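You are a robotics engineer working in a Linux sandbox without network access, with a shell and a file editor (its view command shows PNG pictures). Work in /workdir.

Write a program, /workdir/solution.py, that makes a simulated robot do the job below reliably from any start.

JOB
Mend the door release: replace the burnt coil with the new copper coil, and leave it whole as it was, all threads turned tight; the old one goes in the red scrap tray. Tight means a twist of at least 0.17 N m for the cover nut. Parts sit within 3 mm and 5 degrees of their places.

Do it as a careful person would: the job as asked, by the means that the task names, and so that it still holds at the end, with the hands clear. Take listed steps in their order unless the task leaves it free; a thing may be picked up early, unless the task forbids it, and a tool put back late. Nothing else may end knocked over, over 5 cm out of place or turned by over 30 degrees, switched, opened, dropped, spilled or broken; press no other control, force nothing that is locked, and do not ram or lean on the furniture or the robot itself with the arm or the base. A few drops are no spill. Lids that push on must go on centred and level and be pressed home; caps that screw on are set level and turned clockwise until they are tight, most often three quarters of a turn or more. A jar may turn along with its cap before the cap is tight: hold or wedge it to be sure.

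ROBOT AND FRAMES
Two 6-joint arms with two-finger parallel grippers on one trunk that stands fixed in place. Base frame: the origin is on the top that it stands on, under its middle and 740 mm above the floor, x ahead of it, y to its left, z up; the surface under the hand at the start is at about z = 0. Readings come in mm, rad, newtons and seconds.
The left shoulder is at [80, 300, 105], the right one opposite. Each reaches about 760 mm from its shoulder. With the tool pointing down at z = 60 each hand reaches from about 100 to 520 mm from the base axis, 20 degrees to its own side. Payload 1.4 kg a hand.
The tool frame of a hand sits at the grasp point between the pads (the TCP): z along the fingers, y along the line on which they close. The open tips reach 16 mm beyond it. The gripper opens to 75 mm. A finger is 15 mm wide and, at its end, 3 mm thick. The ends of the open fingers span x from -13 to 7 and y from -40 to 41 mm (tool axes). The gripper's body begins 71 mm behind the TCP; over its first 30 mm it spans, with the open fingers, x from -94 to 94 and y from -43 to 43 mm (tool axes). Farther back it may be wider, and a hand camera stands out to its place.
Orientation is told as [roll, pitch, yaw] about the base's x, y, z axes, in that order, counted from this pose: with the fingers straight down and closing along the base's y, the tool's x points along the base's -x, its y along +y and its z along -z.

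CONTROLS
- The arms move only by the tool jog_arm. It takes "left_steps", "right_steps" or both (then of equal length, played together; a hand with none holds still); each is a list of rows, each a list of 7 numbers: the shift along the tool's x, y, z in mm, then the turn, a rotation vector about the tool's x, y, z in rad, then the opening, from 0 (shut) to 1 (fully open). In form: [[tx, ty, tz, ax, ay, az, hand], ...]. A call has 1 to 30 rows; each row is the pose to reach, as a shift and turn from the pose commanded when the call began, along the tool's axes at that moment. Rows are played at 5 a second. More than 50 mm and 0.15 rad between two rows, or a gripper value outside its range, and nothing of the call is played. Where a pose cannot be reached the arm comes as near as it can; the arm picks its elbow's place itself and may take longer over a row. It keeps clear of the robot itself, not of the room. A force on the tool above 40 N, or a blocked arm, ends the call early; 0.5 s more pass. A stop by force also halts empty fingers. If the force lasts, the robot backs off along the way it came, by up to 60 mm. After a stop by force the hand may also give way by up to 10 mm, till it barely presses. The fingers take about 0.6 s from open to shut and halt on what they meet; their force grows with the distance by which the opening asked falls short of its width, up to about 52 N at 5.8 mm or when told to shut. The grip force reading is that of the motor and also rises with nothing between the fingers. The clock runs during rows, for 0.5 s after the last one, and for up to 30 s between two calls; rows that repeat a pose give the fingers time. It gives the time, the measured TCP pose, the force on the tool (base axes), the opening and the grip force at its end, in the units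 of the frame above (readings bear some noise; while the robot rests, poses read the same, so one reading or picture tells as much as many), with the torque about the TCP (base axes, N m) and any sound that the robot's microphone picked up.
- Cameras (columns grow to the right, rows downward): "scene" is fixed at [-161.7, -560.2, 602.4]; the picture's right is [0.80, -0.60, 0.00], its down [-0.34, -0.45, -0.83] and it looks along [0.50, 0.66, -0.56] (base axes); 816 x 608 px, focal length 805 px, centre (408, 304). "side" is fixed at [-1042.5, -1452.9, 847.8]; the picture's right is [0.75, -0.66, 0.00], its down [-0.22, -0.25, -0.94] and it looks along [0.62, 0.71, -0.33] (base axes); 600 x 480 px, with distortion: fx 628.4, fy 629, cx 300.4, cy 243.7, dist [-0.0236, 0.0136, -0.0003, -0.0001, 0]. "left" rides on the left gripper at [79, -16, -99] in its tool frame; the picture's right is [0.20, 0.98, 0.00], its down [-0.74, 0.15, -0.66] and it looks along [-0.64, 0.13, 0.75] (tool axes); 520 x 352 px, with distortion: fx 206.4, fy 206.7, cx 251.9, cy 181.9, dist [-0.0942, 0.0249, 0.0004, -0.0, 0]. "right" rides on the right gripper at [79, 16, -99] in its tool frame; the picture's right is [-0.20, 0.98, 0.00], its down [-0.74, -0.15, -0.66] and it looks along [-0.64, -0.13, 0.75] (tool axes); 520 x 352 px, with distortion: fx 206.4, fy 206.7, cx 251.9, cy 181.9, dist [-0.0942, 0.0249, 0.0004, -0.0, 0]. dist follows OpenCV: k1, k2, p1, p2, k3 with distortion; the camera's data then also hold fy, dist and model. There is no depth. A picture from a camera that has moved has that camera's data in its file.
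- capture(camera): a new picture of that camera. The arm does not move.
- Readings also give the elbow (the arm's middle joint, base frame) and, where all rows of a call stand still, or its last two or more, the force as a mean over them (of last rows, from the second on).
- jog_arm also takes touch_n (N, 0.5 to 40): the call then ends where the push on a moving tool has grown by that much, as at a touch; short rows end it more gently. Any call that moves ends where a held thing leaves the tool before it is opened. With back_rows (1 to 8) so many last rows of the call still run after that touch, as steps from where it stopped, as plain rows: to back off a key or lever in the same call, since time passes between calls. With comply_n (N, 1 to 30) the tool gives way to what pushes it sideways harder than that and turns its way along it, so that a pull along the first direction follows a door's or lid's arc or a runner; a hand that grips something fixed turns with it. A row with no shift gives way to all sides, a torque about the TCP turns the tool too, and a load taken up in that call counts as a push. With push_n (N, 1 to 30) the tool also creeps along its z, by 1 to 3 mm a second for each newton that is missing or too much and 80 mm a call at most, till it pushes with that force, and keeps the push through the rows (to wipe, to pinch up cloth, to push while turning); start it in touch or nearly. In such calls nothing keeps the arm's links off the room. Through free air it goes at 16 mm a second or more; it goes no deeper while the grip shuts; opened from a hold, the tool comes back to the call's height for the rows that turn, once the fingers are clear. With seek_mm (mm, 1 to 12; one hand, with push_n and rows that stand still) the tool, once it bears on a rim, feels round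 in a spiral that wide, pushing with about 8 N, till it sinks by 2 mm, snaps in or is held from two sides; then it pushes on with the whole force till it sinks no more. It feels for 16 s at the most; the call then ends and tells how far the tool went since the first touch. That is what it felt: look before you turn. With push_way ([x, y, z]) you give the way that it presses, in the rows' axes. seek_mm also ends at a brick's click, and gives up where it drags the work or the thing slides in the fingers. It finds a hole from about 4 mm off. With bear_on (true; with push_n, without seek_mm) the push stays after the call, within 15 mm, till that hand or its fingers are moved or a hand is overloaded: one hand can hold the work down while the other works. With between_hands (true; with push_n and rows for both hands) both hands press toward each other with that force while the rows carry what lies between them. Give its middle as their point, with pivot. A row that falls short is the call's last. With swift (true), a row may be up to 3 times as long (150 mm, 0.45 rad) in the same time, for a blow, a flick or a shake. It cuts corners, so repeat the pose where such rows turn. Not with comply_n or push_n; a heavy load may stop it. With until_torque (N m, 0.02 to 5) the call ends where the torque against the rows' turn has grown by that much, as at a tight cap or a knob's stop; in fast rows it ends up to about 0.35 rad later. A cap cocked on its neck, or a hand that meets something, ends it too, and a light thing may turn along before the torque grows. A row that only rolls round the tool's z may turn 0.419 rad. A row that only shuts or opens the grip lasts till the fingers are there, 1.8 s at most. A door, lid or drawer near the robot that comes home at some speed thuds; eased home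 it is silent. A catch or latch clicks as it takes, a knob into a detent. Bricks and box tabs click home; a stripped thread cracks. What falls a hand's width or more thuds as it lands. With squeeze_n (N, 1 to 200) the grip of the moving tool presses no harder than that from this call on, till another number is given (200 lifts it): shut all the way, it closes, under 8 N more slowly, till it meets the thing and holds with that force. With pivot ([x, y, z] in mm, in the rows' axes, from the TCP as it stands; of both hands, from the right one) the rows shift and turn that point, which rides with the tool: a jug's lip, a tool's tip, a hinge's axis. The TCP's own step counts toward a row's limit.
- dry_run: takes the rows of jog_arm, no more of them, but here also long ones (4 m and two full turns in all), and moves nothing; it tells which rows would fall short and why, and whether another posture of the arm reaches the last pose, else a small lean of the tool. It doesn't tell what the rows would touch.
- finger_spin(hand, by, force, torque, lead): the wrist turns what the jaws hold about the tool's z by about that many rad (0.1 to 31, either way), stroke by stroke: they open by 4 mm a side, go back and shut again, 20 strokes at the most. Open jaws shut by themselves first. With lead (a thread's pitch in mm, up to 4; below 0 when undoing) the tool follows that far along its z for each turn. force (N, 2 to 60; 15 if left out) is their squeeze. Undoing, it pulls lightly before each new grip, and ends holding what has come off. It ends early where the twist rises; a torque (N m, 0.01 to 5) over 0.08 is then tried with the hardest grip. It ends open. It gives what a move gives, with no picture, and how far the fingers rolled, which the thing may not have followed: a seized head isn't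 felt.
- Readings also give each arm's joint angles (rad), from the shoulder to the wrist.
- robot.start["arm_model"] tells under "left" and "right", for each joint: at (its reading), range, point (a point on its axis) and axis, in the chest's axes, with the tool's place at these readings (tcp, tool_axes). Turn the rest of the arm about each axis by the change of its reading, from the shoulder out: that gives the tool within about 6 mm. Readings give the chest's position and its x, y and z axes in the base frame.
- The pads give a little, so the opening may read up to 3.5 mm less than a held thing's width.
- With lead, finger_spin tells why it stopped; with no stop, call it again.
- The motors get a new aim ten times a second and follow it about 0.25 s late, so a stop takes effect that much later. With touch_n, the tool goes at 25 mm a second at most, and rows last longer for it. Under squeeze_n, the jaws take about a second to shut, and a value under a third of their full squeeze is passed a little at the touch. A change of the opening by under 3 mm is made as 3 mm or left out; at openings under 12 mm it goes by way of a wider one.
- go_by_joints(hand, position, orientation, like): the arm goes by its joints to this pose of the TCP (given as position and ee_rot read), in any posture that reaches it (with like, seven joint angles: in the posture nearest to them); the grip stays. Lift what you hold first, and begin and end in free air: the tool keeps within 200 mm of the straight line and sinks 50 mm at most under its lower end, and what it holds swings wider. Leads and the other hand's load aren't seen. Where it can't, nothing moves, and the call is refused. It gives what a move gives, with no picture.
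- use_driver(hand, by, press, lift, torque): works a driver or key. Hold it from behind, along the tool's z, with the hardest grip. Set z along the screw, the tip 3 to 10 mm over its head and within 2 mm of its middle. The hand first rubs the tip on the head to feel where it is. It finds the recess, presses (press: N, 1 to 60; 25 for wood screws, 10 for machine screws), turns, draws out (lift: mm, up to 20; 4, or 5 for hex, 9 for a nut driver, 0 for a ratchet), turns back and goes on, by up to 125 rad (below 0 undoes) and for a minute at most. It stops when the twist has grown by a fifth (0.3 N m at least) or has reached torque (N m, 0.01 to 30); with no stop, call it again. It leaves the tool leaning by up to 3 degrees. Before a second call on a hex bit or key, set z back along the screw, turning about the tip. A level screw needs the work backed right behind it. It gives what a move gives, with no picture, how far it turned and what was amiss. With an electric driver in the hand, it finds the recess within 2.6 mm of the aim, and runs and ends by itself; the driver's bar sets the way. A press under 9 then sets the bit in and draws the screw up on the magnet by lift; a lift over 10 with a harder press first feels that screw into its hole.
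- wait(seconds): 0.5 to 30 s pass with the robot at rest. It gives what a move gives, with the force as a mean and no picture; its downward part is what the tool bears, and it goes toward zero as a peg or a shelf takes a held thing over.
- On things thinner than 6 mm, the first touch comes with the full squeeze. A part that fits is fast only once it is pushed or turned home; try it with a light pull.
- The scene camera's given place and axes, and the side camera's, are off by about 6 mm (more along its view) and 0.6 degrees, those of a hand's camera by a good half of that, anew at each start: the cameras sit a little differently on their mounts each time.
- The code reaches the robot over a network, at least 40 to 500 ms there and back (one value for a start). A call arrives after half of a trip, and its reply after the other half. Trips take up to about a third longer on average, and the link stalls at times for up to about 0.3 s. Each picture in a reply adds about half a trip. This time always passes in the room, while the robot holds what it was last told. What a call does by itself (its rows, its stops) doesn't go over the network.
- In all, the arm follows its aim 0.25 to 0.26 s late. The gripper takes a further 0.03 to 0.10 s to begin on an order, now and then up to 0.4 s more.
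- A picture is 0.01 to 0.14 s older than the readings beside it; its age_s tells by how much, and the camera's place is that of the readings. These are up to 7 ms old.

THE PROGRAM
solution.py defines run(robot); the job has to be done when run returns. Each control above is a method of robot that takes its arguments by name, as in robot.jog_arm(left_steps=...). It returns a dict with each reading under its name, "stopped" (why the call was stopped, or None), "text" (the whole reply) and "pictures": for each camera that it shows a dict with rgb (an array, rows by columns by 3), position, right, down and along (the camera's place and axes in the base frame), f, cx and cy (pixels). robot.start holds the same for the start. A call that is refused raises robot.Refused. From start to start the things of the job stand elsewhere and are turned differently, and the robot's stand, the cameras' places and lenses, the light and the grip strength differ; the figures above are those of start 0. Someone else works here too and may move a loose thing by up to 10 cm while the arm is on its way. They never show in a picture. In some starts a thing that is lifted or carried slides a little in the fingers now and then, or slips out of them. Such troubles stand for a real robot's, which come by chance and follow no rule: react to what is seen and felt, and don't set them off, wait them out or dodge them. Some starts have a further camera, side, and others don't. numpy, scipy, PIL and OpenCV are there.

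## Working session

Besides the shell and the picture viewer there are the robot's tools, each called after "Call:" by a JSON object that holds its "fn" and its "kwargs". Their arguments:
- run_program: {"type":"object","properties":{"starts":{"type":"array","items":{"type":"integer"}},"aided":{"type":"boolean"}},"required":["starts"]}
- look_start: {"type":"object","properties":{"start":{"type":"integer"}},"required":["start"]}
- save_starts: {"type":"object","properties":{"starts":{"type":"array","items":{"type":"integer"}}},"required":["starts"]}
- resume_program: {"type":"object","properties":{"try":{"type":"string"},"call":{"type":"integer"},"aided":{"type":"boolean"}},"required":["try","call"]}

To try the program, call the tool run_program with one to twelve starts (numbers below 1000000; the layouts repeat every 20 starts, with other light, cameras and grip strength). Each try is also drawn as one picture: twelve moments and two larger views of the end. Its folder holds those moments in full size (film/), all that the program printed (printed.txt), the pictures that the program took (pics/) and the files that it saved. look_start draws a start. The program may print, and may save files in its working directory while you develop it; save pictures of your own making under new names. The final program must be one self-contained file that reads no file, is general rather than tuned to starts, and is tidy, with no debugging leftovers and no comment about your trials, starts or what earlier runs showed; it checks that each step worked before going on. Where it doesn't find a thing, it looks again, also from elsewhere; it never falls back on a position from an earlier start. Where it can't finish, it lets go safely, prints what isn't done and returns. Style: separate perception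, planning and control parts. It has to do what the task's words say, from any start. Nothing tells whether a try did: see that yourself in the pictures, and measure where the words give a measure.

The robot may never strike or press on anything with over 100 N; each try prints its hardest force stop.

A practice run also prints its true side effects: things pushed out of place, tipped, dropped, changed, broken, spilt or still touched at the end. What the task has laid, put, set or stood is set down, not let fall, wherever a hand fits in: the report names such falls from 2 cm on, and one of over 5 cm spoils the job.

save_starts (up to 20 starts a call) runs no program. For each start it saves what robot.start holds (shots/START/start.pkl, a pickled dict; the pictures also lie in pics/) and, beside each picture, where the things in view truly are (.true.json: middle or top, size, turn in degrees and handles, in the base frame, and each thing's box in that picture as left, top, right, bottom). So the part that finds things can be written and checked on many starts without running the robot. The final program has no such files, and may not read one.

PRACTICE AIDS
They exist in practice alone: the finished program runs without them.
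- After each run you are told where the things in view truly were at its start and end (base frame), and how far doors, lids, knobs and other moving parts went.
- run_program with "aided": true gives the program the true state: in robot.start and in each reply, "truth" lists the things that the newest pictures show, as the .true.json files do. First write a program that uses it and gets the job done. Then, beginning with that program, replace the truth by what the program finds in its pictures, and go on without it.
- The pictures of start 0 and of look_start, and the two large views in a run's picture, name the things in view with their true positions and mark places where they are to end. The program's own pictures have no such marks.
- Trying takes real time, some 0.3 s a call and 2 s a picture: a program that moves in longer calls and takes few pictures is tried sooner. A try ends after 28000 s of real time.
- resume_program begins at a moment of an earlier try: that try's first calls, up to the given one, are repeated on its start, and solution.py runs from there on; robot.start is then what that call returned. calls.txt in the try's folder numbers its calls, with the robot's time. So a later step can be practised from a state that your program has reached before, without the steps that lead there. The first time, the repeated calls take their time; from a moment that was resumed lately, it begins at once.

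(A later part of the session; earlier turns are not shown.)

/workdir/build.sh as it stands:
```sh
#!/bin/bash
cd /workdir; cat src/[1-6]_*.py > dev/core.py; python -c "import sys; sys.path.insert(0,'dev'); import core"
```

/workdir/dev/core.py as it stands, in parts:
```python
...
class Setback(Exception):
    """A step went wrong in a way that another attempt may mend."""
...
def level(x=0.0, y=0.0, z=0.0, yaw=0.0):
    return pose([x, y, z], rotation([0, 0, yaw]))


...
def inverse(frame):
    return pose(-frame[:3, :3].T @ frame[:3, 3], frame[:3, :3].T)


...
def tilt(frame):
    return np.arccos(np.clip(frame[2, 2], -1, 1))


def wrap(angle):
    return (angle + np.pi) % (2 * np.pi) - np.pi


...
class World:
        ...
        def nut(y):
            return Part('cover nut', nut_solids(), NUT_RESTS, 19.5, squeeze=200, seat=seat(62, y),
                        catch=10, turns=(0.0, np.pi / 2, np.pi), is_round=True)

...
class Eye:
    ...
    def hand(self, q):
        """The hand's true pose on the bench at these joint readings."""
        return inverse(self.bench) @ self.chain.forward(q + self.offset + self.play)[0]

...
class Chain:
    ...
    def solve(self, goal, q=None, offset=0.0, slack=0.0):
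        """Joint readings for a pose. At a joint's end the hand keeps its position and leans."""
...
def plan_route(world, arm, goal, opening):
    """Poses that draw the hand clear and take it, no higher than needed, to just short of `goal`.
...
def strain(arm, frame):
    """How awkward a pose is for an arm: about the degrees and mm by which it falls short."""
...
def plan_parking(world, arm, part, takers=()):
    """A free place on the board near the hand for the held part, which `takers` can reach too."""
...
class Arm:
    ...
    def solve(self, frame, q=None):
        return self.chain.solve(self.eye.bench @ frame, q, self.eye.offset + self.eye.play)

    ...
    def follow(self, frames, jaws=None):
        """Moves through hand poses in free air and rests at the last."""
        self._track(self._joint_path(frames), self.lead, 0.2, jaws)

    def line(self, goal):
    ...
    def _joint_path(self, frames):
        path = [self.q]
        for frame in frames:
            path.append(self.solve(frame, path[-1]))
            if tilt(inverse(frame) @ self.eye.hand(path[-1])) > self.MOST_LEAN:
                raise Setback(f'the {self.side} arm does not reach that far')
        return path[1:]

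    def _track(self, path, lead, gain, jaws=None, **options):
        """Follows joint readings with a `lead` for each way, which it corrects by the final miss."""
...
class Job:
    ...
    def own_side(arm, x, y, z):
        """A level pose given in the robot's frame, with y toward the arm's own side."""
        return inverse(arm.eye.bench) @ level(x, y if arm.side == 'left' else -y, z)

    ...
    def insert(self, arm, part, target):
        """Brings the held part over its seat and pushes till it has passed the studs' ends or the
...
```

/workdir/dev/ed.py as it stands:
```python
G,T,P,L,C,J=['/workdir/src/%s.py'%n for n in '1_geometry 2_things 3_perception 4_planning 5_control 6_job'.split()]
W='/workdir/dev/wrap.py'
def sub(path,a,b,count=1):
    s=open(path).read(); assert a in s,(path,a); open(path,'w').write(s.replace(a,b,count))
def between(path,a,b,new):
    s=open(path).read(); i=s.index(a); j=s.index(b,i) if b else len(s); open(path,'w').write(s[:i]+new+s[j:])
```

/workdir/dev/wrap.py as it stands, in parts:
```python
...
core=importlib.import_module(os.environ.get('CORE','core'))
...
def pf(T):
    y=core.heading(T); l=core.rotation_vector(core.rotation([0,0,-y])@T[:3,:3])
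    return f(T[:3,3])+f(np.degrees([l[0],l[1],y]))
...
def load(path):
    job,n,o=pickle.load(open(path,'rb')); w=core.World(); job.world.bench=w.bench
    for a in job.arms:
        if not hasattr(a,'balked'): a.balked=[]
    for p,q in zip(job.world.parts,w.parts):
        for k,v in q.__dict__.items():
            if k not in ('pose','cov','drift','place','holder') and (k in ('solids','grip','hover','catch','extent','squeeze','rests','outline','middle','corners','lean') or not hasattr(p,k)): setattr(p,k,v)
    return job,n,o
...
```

Call:
{"fn": "resume_program", "kwargs": {"try": "037_start302", "call": 751, "aided": true}}

```text
start 302: the program ran to its end; ended at 2835 s after 64 calls; force stops 0; side effects: none; picture: runs/041_start302/film.png
truly, at the start (base frame, mm): copper coil middle [276.0, 381.0, 22.0], turned 120.0 degrees; release cover middle [235.0, 110.0, 41.0], turned -90.0 degrees; cover nut middle [235.0, 142.0, 70.0], turned -90.0 degrees; cover nut middle [235.0, 78.0, 70.0], turned -90.0 degrees; red scrap tray top [255.0, -165.0, 12.0], turned -90.0 degrees; yellow duster middle [517.0, -322.0, 21.0], its own corners [[602.0, -278.0, 1.0], [563.0, -366.0, 1.0], [567.0, -351.0, 3.0], [461.0, -232.0, 1.0]], 22% lying open; red scrap tray middle [255.0, -165.0, 22.0], turned -90.0 degrees; release leaflet middle [525.0, 67.0, 133.0], turned -88.0 degrees; repair board middle [255.0, 100.0, 8.0], turned -90.0 degrees; orange t-shirt middle [517.0, 533.0, 44.0], its own corners (two of the hem, then the upper outer ends) [[423.0, 525.0, 4.0], [527.0, 552.0, 2.0], [436.0, 404.0, 12.0], [448.0, 592.0, 1.0]], the middle of its top edge [627.0, 501.0, 4.0], 12% lying open; release body middle [235.0, 80.0, 40.0], turned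 -90.0 degrees
truly, at the end (base frame, mm): copper coil middle [206.0, 108.0, 41.0], turned 98.0 degrees; coil retainer middle [206.0, 107.0, 59.0], turned -82.0 degrees; release cover middle [169.0, 480.0, 26.0], turned -95.0 degrees; cover nut middle [62.0, 177.0, 8.0], turned 131.0 degrees; cover nut middle [300.0, 74.0, 16.0], turned 126.0 degrees; burnt coil middle [245.0, -175.0, 26.0], turned -178.0 degrees; red scrap tray top [246.0, -174.0, 12.0], turned -88.0 degrees; red scrap tray middle [246.0, -174.0, 22.0], turned -88.0 degrees; repair board middle [238.0, 91.0, 8.0], turned -88.0 degrees; yellow duster middle [517.0, -322.0, 21.0], its own corners [[602.0, -278.0, 1.0], [563.0, -366.0, 1.0], [567.0, -351.0, 3.0], [461.0, -232.0, 1.0]], 22% lying open; release body middle [210.0, 79.0, 45.0], turned -82.0 degrees; orange t-shirt middle [517.0, 533.0, 44.0], its own corners (two of the hem, then the upper outer ends) [[423.0, 525.0, 4.0], [527.0, 552.0, 2.0], [436.0, 404.0, 12.0], [448.0, 592.0, 1.0]], the middle of its top edge [627.0, 501.0, 4.0], 12% lying open; release leaflet middle [525.0, 67.0, 133.0], turned -88.0 degrees
Trying again: resumed.
Trying again: the cover nut slipped out of the left hand.
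Trying again: the left hand does not make out the bench.
Trying again: the left hand does not make out the bench.
Trying again: the left arm fell short of a pose.
Trying again: the left arm fell short of a pose.
Trying again: the left arm does not reach that far.
Trying again: the left arm does not reach that far.
Trying again: the left arm does not reach that far.
Trying again: the left arm does not reach that far.
Trying again: the left arm does not reach that far.
Trying again: the left arm does not reach that far.
Trying again: the left arm does not reach that far.
Trying again: the left arm does not reach that far.
Trying again: the left arm does not reach that far.
Trying again: the left arm does not reach that far.
Trying again: the left arm does not reach that far.
Trying again: the left arm does not reach that far.
Trying again: the left arm does not reach that far.
Trying again: the left arm does not reach that far.
STOPPED at step 12 screw a cover nut on tight it went wrong too often
While withdrawing: the left arm does not reach that far.
While withdrawing: the left arm does not reach that far.
FAILED calls 815 looks 14 t 2834.6 real 265
```

```bash
cd /workdir; cp dev/core.py solution.py; grep -vE "track |> find  " runs/041_start302/trace.txt | cut -c1-330 | head -60
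```

```text
[0] WALL 16:07:32
[751] CHECKPOINT step 12 call 751
[751] STEP 12 screw a cover nut on tight
[751] > recover 
[751] RECOVER step 12 call 751
[751] > travel  left (-85.2 51.8 43.8)(-0.0 30.8 -160.9)
[752]     jog_arm left 6  t 2597.3 w 0.0 F [-0.3, 0.7, 0.0] Mz -0.06 
[752] < travel RAISED the cover nut slipped out of the left hand
[752] < recover RAISED the cover nut slipped out of the left hand
[752] > recover 
[752] RECOVER step 12 call 752
[753]     jog_arm left 4  t 2598.9 w 20.9 F [-0.1, 0.2, 0.1] Mz 0.04 
[753] > travel  left (-84.8 52.0 44.0)(0.1 30.9 -160.9)
[754]     jog_arm left 8  t 2601.2 w 20.9 F [-1.6, -1.0, -5.4] Mz 0.08 
[754] > travel  left (-78.1 54.3 135.0)(0.0 0.0 0.0) 75.00
[755]     jog_arm left 30  t 2608.0 w 74.8 F [2.1, -5.2, 3.2] Mz -0.07 
[756]     jog_arm left 5  t 2609.6 w 74.8 F [3.3, -4.1, 3.5] Mz -0.11 
[757] LOOK FAILED (-77.6 56.1 134.5)(0.4 -0.3 0.0)
[757] < find RAISED the left hand does not make out the bench
[757] > recover 
[757] RECOVER step 12 call 757
[757] > travel  left (-78.5 55.5 135.0)(0.4 -0.0 -0.0)
[758]     jog_arm left 6  t 2612.1 w 74.8 F [-1.2, -0.3, -0.1] Mz 0.02 
[758] > travel  left (-78.1 54.3 135.0)(0.0 0.0 0.0) 75.00
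[759]     jog_arm left 6  t 2613.9 w 74.8 F [-2.4, -1.5, -0.3] Mz 0.03 
[760] LOOK FAILED (-79.0 54.4 134.9)(0.1 0.2 0.0)
[760] < find RAISED the left hand does not make out the bench
[760] > recover 
[760] RECOVER step 12 call 760
[760] > travel  left (-79.2 54.4 134.9)(0.1 0.3 -0.0)
[761]     jog_arm left 6  t 2616.3 w 74.8 F [0.2, 0.0, -0.7] Mz 0.01 
[761] > survey  left
[761] > travel  left (265.0 30.0 165.0)(0.0 0.0 0.0) 75.00
[762]     jog_arm left 10  t 2619.0 w 74.8 F [-5.1, 9.6, -6.4] Mz -0.1 
[763] > calibrate   74.80
[763] < calibrate 1.00
[763] > travel  left (230.0 90.0 165.0)(0.0 0.0 0.0) 75.00
[764]     jog_arm left 6  t 2639.9 w 74.8 F [4.0, -6.4, 4.5] Mz 0.09 
[765] > calibrate   74.80
[765] < calibrate 1.00
[765] look (16.0 -3.7 159.0)(3.9 2.2 -1.2) jump (7.7 -7.6 -2.9) bench:0.59/209 nutB:0.87/25err(17.1 7.5 0.0) cover:0.18/74err(65.4 -368.8 15.0)tilt175 burnt:0.44/10err(9.7 7.4 -0.4) tray:0.67/103err(9.9 7.8 -0.8) 0.2s
[765] > travel  left (-0.0 0.0 125.0)(0.0 0.0 -105.5) 75.00
[766]     jog_arm left 21  t 2663.4 w 74.8 F [3.4, -5.1, 3.5] Mz 0.06 
[767] look (1.8 5.1 124.2)(-0.7 0.6 -105.2) jump (2.4 3.7 -0.5) bench:0.69/161 nutB:0.88/30err(17.1 7.5 0.0) cover:0.20/75err(65.4 -368.8 15.0)tilt175 0.2s
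[767] > travel  left (-0.0 0.0 125.0)(0.0 0.0 -3.3) 75.00
[768]     jog_arm left 20  t 2668.5 w 74.8 F [5.1, -5.7, 2.2] Mz -0.08 
[769] look (-2.1 -1.9 123.3)(0.2 0.2 -3.6) jump (-1.3 -2.3 0.3) bench:0.47/166 nutB:0.87/25err(17.1 7.5 0.0) cover:0.16/81err(65.4 -368.8 15.0)tilt175 burnt:0.55/23err(9.7 7.4 -0.4) tray:0.72/105err(9.9 7.8 -0.8) 0.2s
[769] > survey  right
[769] > rest  left
[769] > travel  left (71.9 224.1 149.5)(-0.0 -0.0 -1.6) 75.00
[770]     jog_arm left 16  t 2672.8 w 74.8 F [-7.3, -2.8, -5.6] Mz 0.04 
[770] > travel  right (265.0 -30.0 165.0)(0.0 0.0 0.0) 75.00
[771]     jog_arm right 16  t 2676.6 w 75.0 F [-6.9, -7.3, -5.8] Mz 0.11 
[772] > calibrate   75.00
[772] < calibrate 1.00
[772] look (42.4 -122.3 166.3)(3.5 -2.3 -4.7) jump (-4.0 2.6 -0.5) bench:0.74/165 nutB:0.88/28err(17.1 7.5 0.0) cover:0.12/31err(65.4 -368.8 15.0)tilt175 burnt:0.67/87err(9.7 7.4 -0.4) tray:0.84/220err(9.9 7.8 -0.8) 0.1s
[772] > travel  right (-20.1 -38.5 125.0)(0.0 0.0 10.9) 75.00
[773]     jog_arm right 11  t 2698.9 w 75.0 F [-3.7, -9.8, -4.7] Mz 0.08 
[774] look (-24.7 -39.6 123.5)(-0.3 -0.3 9.9) jump (-7.2 -4.3 -1.7) bench:0.36/152 nutB:0.76/24err(17.1 7.5 0.0) cover:0.08/79err(65.4 -368.8 15.0)tilt175 burnt:0.64/89err(9.7 7.4 -0.4) tray:0.82/196err(9.9 7.8 -0.8) 0.2s
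[774] > travel  right (-20.1 -38.5 125.0)(0.0 0.0 116.5) 75.00
```

View /workdir/runs/041_start302/film.png

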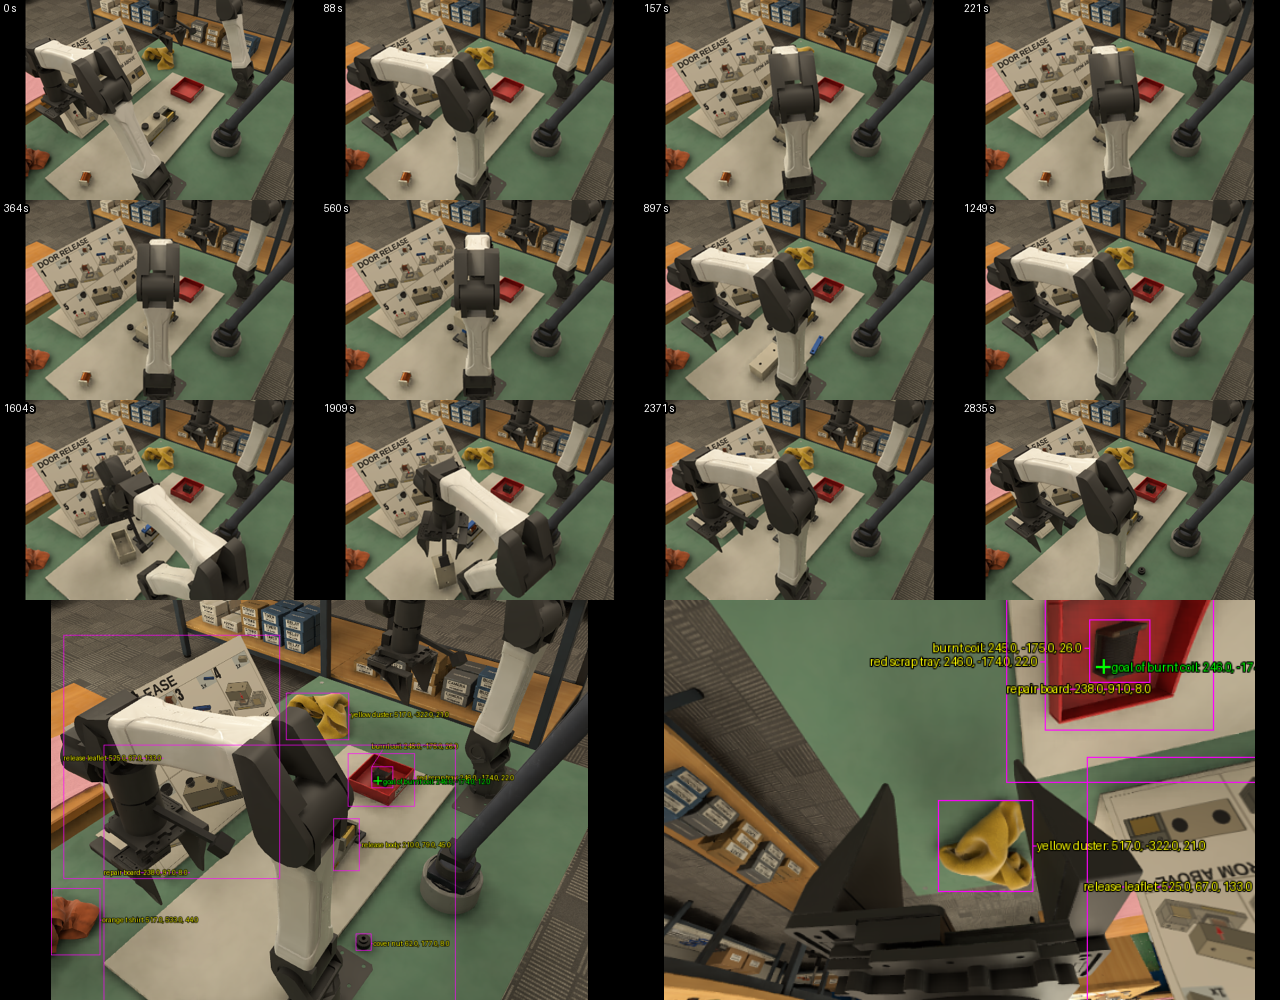

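```bash
cd /workdir; grep -vE "track |> find  " runs/041_start302/trace.txt | cut -c1-260 | awk -F'[][]' '$2>=792' | head -75; echo ...; tail -22 runs/041_start302/trace.txt | grep -v "track " | cut -c1-200
```

```text
[792]     jog_arm left 10  t 2772.4 w 44.7 F [1.6, -0.5, 2.2] Mz 0.08 
[793] look (-157.9 81.6 114.7)(2.6 32.6 -166.5) jump (0.3 1.7 -1.3) bench:0.58/299 nutA:0.91/41err(18.6 14.4 0.0)tilt180 nutB:0.86/18err(17.1 7.5 0.0) cover:0.10/78err(65.4 -368.8 15.0)tilt175 burnt:0.53/49err(9.7 7.4 -0.4) tray:0.87/106err(9.9 7.8 -0.8) 0.2s
[793] > settle  left nutA   2.00
[794]     go_by_joints left 0 {'hand': 'left', 'position': [36.5, 168.7, 111.2], 'orientation': [0.068, 0.497, -2.863], 'like': [2.313, -0.106, 0.0, 2.171, 1.475, 1.883, -0.504]} t 2773.6 w 44.7 F [1.0, -0.8, -0.3] Mz 0.01 
[794] > approach left (-161.7 79.6 18.6)(-0.0 35.5 -166.6) 
[795]     jog_arm left 16  t 2775.0 w 44.7 F [0.6, 0.4, 2.9] Mz -0.05 ["left hand out of reach, approached as far as the arm can: row 4 (row 4: the arm would meet the robot's body; short by 5.0 mm and 0.0 rad)"]
[796]     go_by_joints left 0 {'hand': 'left', 'position': [35.0, 167.7, 81.4], 'orientation': [0.05, 0.518, -2.865], 'like': [2.311, -0.035, 0.0, 2.244, 1.36, 1.88, -0.501]} t 2775.9 w 44.7 F [0.7, -0.1, -0.3] Mz 0.01 
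[796] < approach RAISED the left arm fell short of a pose
[796] < settle RAISED the left arm fell short of a pose
[796] < pick RAISED the left arm fell short of a pose
[796] < start_nut RAISED the left arm fell short of a pose
[796] > recover 
[796] RECOVER step 12 call 796
[796] > travel  left (-159.0 80.7 85.0)(1.8 33.8 -166.5)
[797]     jog_arm left 6  t 2777.7 w 44.7 F [-0.9, 0.1, 0.3] Mz -0.02 
[797] > plan_turning  nutA
[797] < plan_turning <left -2.98 1.22>
[797] > start_nut  left nutA -2.98
[797] > plan_pick   nutA 
[797] < plan_pick <25.64 left (-0.6 -7.5 -2.6)(-0.0 -144.5 85.5) 44.70>
[797] > plan_pick   nutA
[797] < plan_pick <23.15 right (3.3 -6.8 -2.6)(0.0 144.5 -64.5) 44.70>
[797] > pick  nutA right (3.3 -6.8 -2.6)(0.0 144.5 -64.5) 44.70
[797] > rest  left
[797] > travel  left (70.0 227.8 150.5)(0.0 -0.1 -1.6) 75.00
[797] < travel RAISED the left arm does not reach that far
[797] < rest RAISED the left arm does not reach that far
[797] < pick RAISED the left arm does not reach that far
[797] < start_nut RAISED the left arm does not reach that far
[797] > recover 
[797] RECOVER step 12 call 797
[797] > travel  left (-159.0 80.7 85.0)(1.8 33.8 -166.5)
[798]     jog_arm left 6  t 2780.8 w 44.7 F [0.6, 0.3, 0.3] Mz -0.02 
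[798] > plan_turning  nutA
[798] < plan_turning <left -2.98 1.22>
[798] > start_nut  left nutA -2.98
[798] > plan_pick   nutA 
[798] < plan_pick <25.64 left (-0.6 -7.5 -2.6)(-0.0 -144.5 85.5) 44.70>
[798] > plan_pick   nutA
[798] < plan_pick <23.15 right (3.3 -6.8 -2.6)(0.0 144.5 -64.5) 44.70>
[798] > pick  nutA right (3.3 -6.8 -2.6)(0.0 144.5 -64.5) 44.70
[798] > rest  left
[798] > travel  left (70.0 227.8 150.5)(0.0 -0.1 -1.6) 75.00
[798] < travel RAISED the left arm does not reach that far
[798] < rest RAISED the left arm does not reach that far
[798] < pick RAISED the left arm does not reach that far
[798] < start_nut RAISED the left arm does not reach that far
[798] > recover 
[798] RECOVER step 12 call 798
[798] > travel  left (-159.0 80.7 85.0)(1.8 33.8 -166.5)
[799]     jog_arm left 6  t 2783.9 w 44.7 F [-0.1, 0.5, -0.1] Mz 0.04 
[799] > plan_turning  nutA
[799] < plan_turning <left -2.98 1.22>
[799] > start_nut  left nutA -2.98
[799] > plan_pick   nutA 
[799] < plan_pick <25.64 left (-0.6 -7.5 -2.6)(-0.0 -144.5 85.5) 44.70>
[799] > plan_pick   nutA
[799] < plan_pick <23.15 right (3.3 -6.8 -2.6)(0.0 144.5 -64.5) 44.70>
[799] > pick  nutA right (3.3 -6.8 -2.6)(0.0 144.5 -64.5) 44.70
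[799] > rest  left
[799] > travel  left (70.0 227.8 150.5)(0.0 -0.1 -1.6) 75.00
[799] < travel RAISED the left arm does not reach that far
[799] < rest RAISED the left arm does not reach that far
[799] < pick RAISED the left arm does not reach that far
[799] < start_nut RAISED the left arm does not reach that far
[799] > recover 
[799] RECOVER step 12 call 799
[799] > travel  left (-159.0 80.7 85.0)(1.8 33.8 -166.5)
[800]     jog_arm left 6  t 2787.0 w 44.7 F [-0.2, -1.1, 0.6] Mz -0.02 
[800] > plan_turning  nutA
[800] < plan_turning <left -2.98 1.22>
[800] > start_nut  left nutA -2.98
[800] > plan_pick   nutA 
[800] < plan_pick <25.64 left (-0.6 -7.5 -2.6)(-0.0 -144.5 85.5) 44.70>
[800] > plan_pick   nutA
...
[811] > recover 
[811] RECOVER step 12 call 811
[811] > travel  left (-159.1 80.8 85.0)(1.8 33.9 -166.5)
[812]     jog_arm left 6  t 2823.0 w 44.7 F [-1.3, 0.1, 0.8] Mz 0.0 
[812] > rest  left
[812] > travel  left (70.0 227.8 150.5)(0.0 -0.1 -1.6) 75.00
[812] < travel RAISED the left arm does not reach that far
[812] < rest RAISED the left arm does not reach that far
[812] > recover 
[812] RECOVER step 12 call 812
[812] > travel  left (-159.0 80.9 85.0)(1.8 33.9 -166.5)
[813]     jog_arm left 6  t 2824.9 w 44.7 F [-0.3, -1.8, 1.5] Mz 0.04 
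[813] > rest  left
[813] > travel  left (70.0 227.8 150.5)(0.0 -0.1 -1.6) 75.00
[814]     jog_arm left 30  t 2832.0 w 74.8 F [-5.6, 0.7, -2.5] Mz -0.06 
[815]     jog_arm left 10  t 2834.6 w 74.8 F [-5.7, -2.7, -4.3] Mz -0.1 
[815] left offset (6 8 17 45 20 19) bench (206.2 100.3 -0.3)(0.0 0.1 1.6) origin [235. 110.   0.] lead (6 14 15 16 20 10) (-7 -16 -21 -19 -15 -11)
[815] right offset (10 4 -3 -29 15 34) bench (222.3 101.7 0.2)(-0.0 0.0 2.7) origin [235. 110.   0.] lead (9 15 19 21 16 11) (-8 -26 -14 -23 -18 -19)
[815] WALL 16:11:57
```

```bash
cd /workdir; PYTHONPATH=dev python3 - <<'E'
from ed import *
sub(C,"""            if tilt(inverse(frame) @ self.eye.hand(path[-1])) > self.MOST_LEAN:
                raise Setback(f'the {self.side} arm does not reach that far')
""","")
sub(C,"""        self._track(self._joint_path(frames), self.lead, 0.2, jaws)
""","""        path = self._joint_path(frames)
        if tilt(inverse(frames[-1]) @ self.eye.hand(path[-1])) > self.MOST_LEAN:
            raise Setback(f'the {self.side} arm does not reach that far')
        self._track(path, self.lead, 0.2, jaws)
""")
E
./build.sh; cp dev/core.py solution.py; awk 'length>104' solution.py; python3 - <<'E'
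import sys; sys.path.insert(0,'/workdir/dev'); import wrap,core,numpy as np
job,n,o=wrap.load('/workdir/runs/037_start302/ck_r0751.pkl'); arm=job.arms[0]; nut=arm.held
for k in range(4):
    t=core.plan_parking(job.world,arm,nut); h=t@core.inverse(nut.pose); print(wrap.pf(t),'hand',wrap.pf(h),'strain %.1f'%core.strain(arm,h),arm.solve(h).round(2)); arm.balked.append(h)
# the guard on the route that flipped the wrist, and on the way home from near the shoulder
job,n,o=wrap.load('/workdir/runs/037_start313/ck_r0415.pkl'); arm=job.arms[0]
fr=core.plan_route(job.world,arm,core.level(93.4,-75.9,79.4,np.radians(-149.2)),75); p=arm._joint_path(fr); print('313 end lean',core.tilt(core.inverse(fr[-1])@arm.eye.hand(p[-1])))
job,n,o=wrap.load('/workdir/runs/041_start302/ck_r0797.pkl'); arm=job.arms[0]
fr=core.plan_route(job.world,arm,job.own_side(arm,270,330,150),75); p=arm._joint_path(fr); print('302 leans',np.round([core.tilt(core.inverse(f)@arm.eye.hand(q)) for f,q in zip(fr,p)],2))
E
```

```text
(-79.9 54.8 8.0)(0.0 0.0 -160.9) hand (-87.4 52.2 26.7)(0.0 35.3 -160.9) strain 0.1 [ 1.84  0.    2.48  0.98  2.03 -0.88]
(-79.9 19.2 8.0)(0.0 0.0 180.0) hand (-87.8 19.2 26.7)(0.0 35.3 180.0) strain 0.1 [ 1.9  -0.08  2.54  0.84  2.12 -1.19]
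(-79.9 54.8 8.0)(0.0 0.0 -115.9) hand (-83.4 47.7 26.7)(0.0 35.3 -115.9) strain 0.0 [ 1.49  0.31  2.14  1.17  1.84 -0.47]
(-68.3 102.2 8.0)(0.0 0.0 -115.9) hand (-71.7 95.1 26.7)(0.0 35.3 -115.9) strain 0.1 [ 1.42  0.16  2.34  1.11  1.87 -0.53]
313 end lean 0.43712311141039456
302 leans [0.   0.   0.   0.   0.16 0.41 0.61 0.61 0.63 0.59 0.33 0.53 0.43 0.46 0.4  0.33 0.13 0.   0.   0.   0.   0.   0.   0.   0.   0.   0.  ]
```

```bash
cd /workdir && cmp solution.py dev/core.py && echo same && wc -l solution.py && python3 -c "import ast;ast.parse(open('solution.py').read())" && awk 'length>104' solution.py | wc -l && grep -n "MOST_LEAN" solution.py
```

```text
same
2118 solution.py
0
1437:    SLACK, MOST_LEAN = 0.4, 0.6
1506:        if tilt(inverse(frames[-1]) @ self.eye.hand(path[-1])) > self.MOST_LEAN:
```

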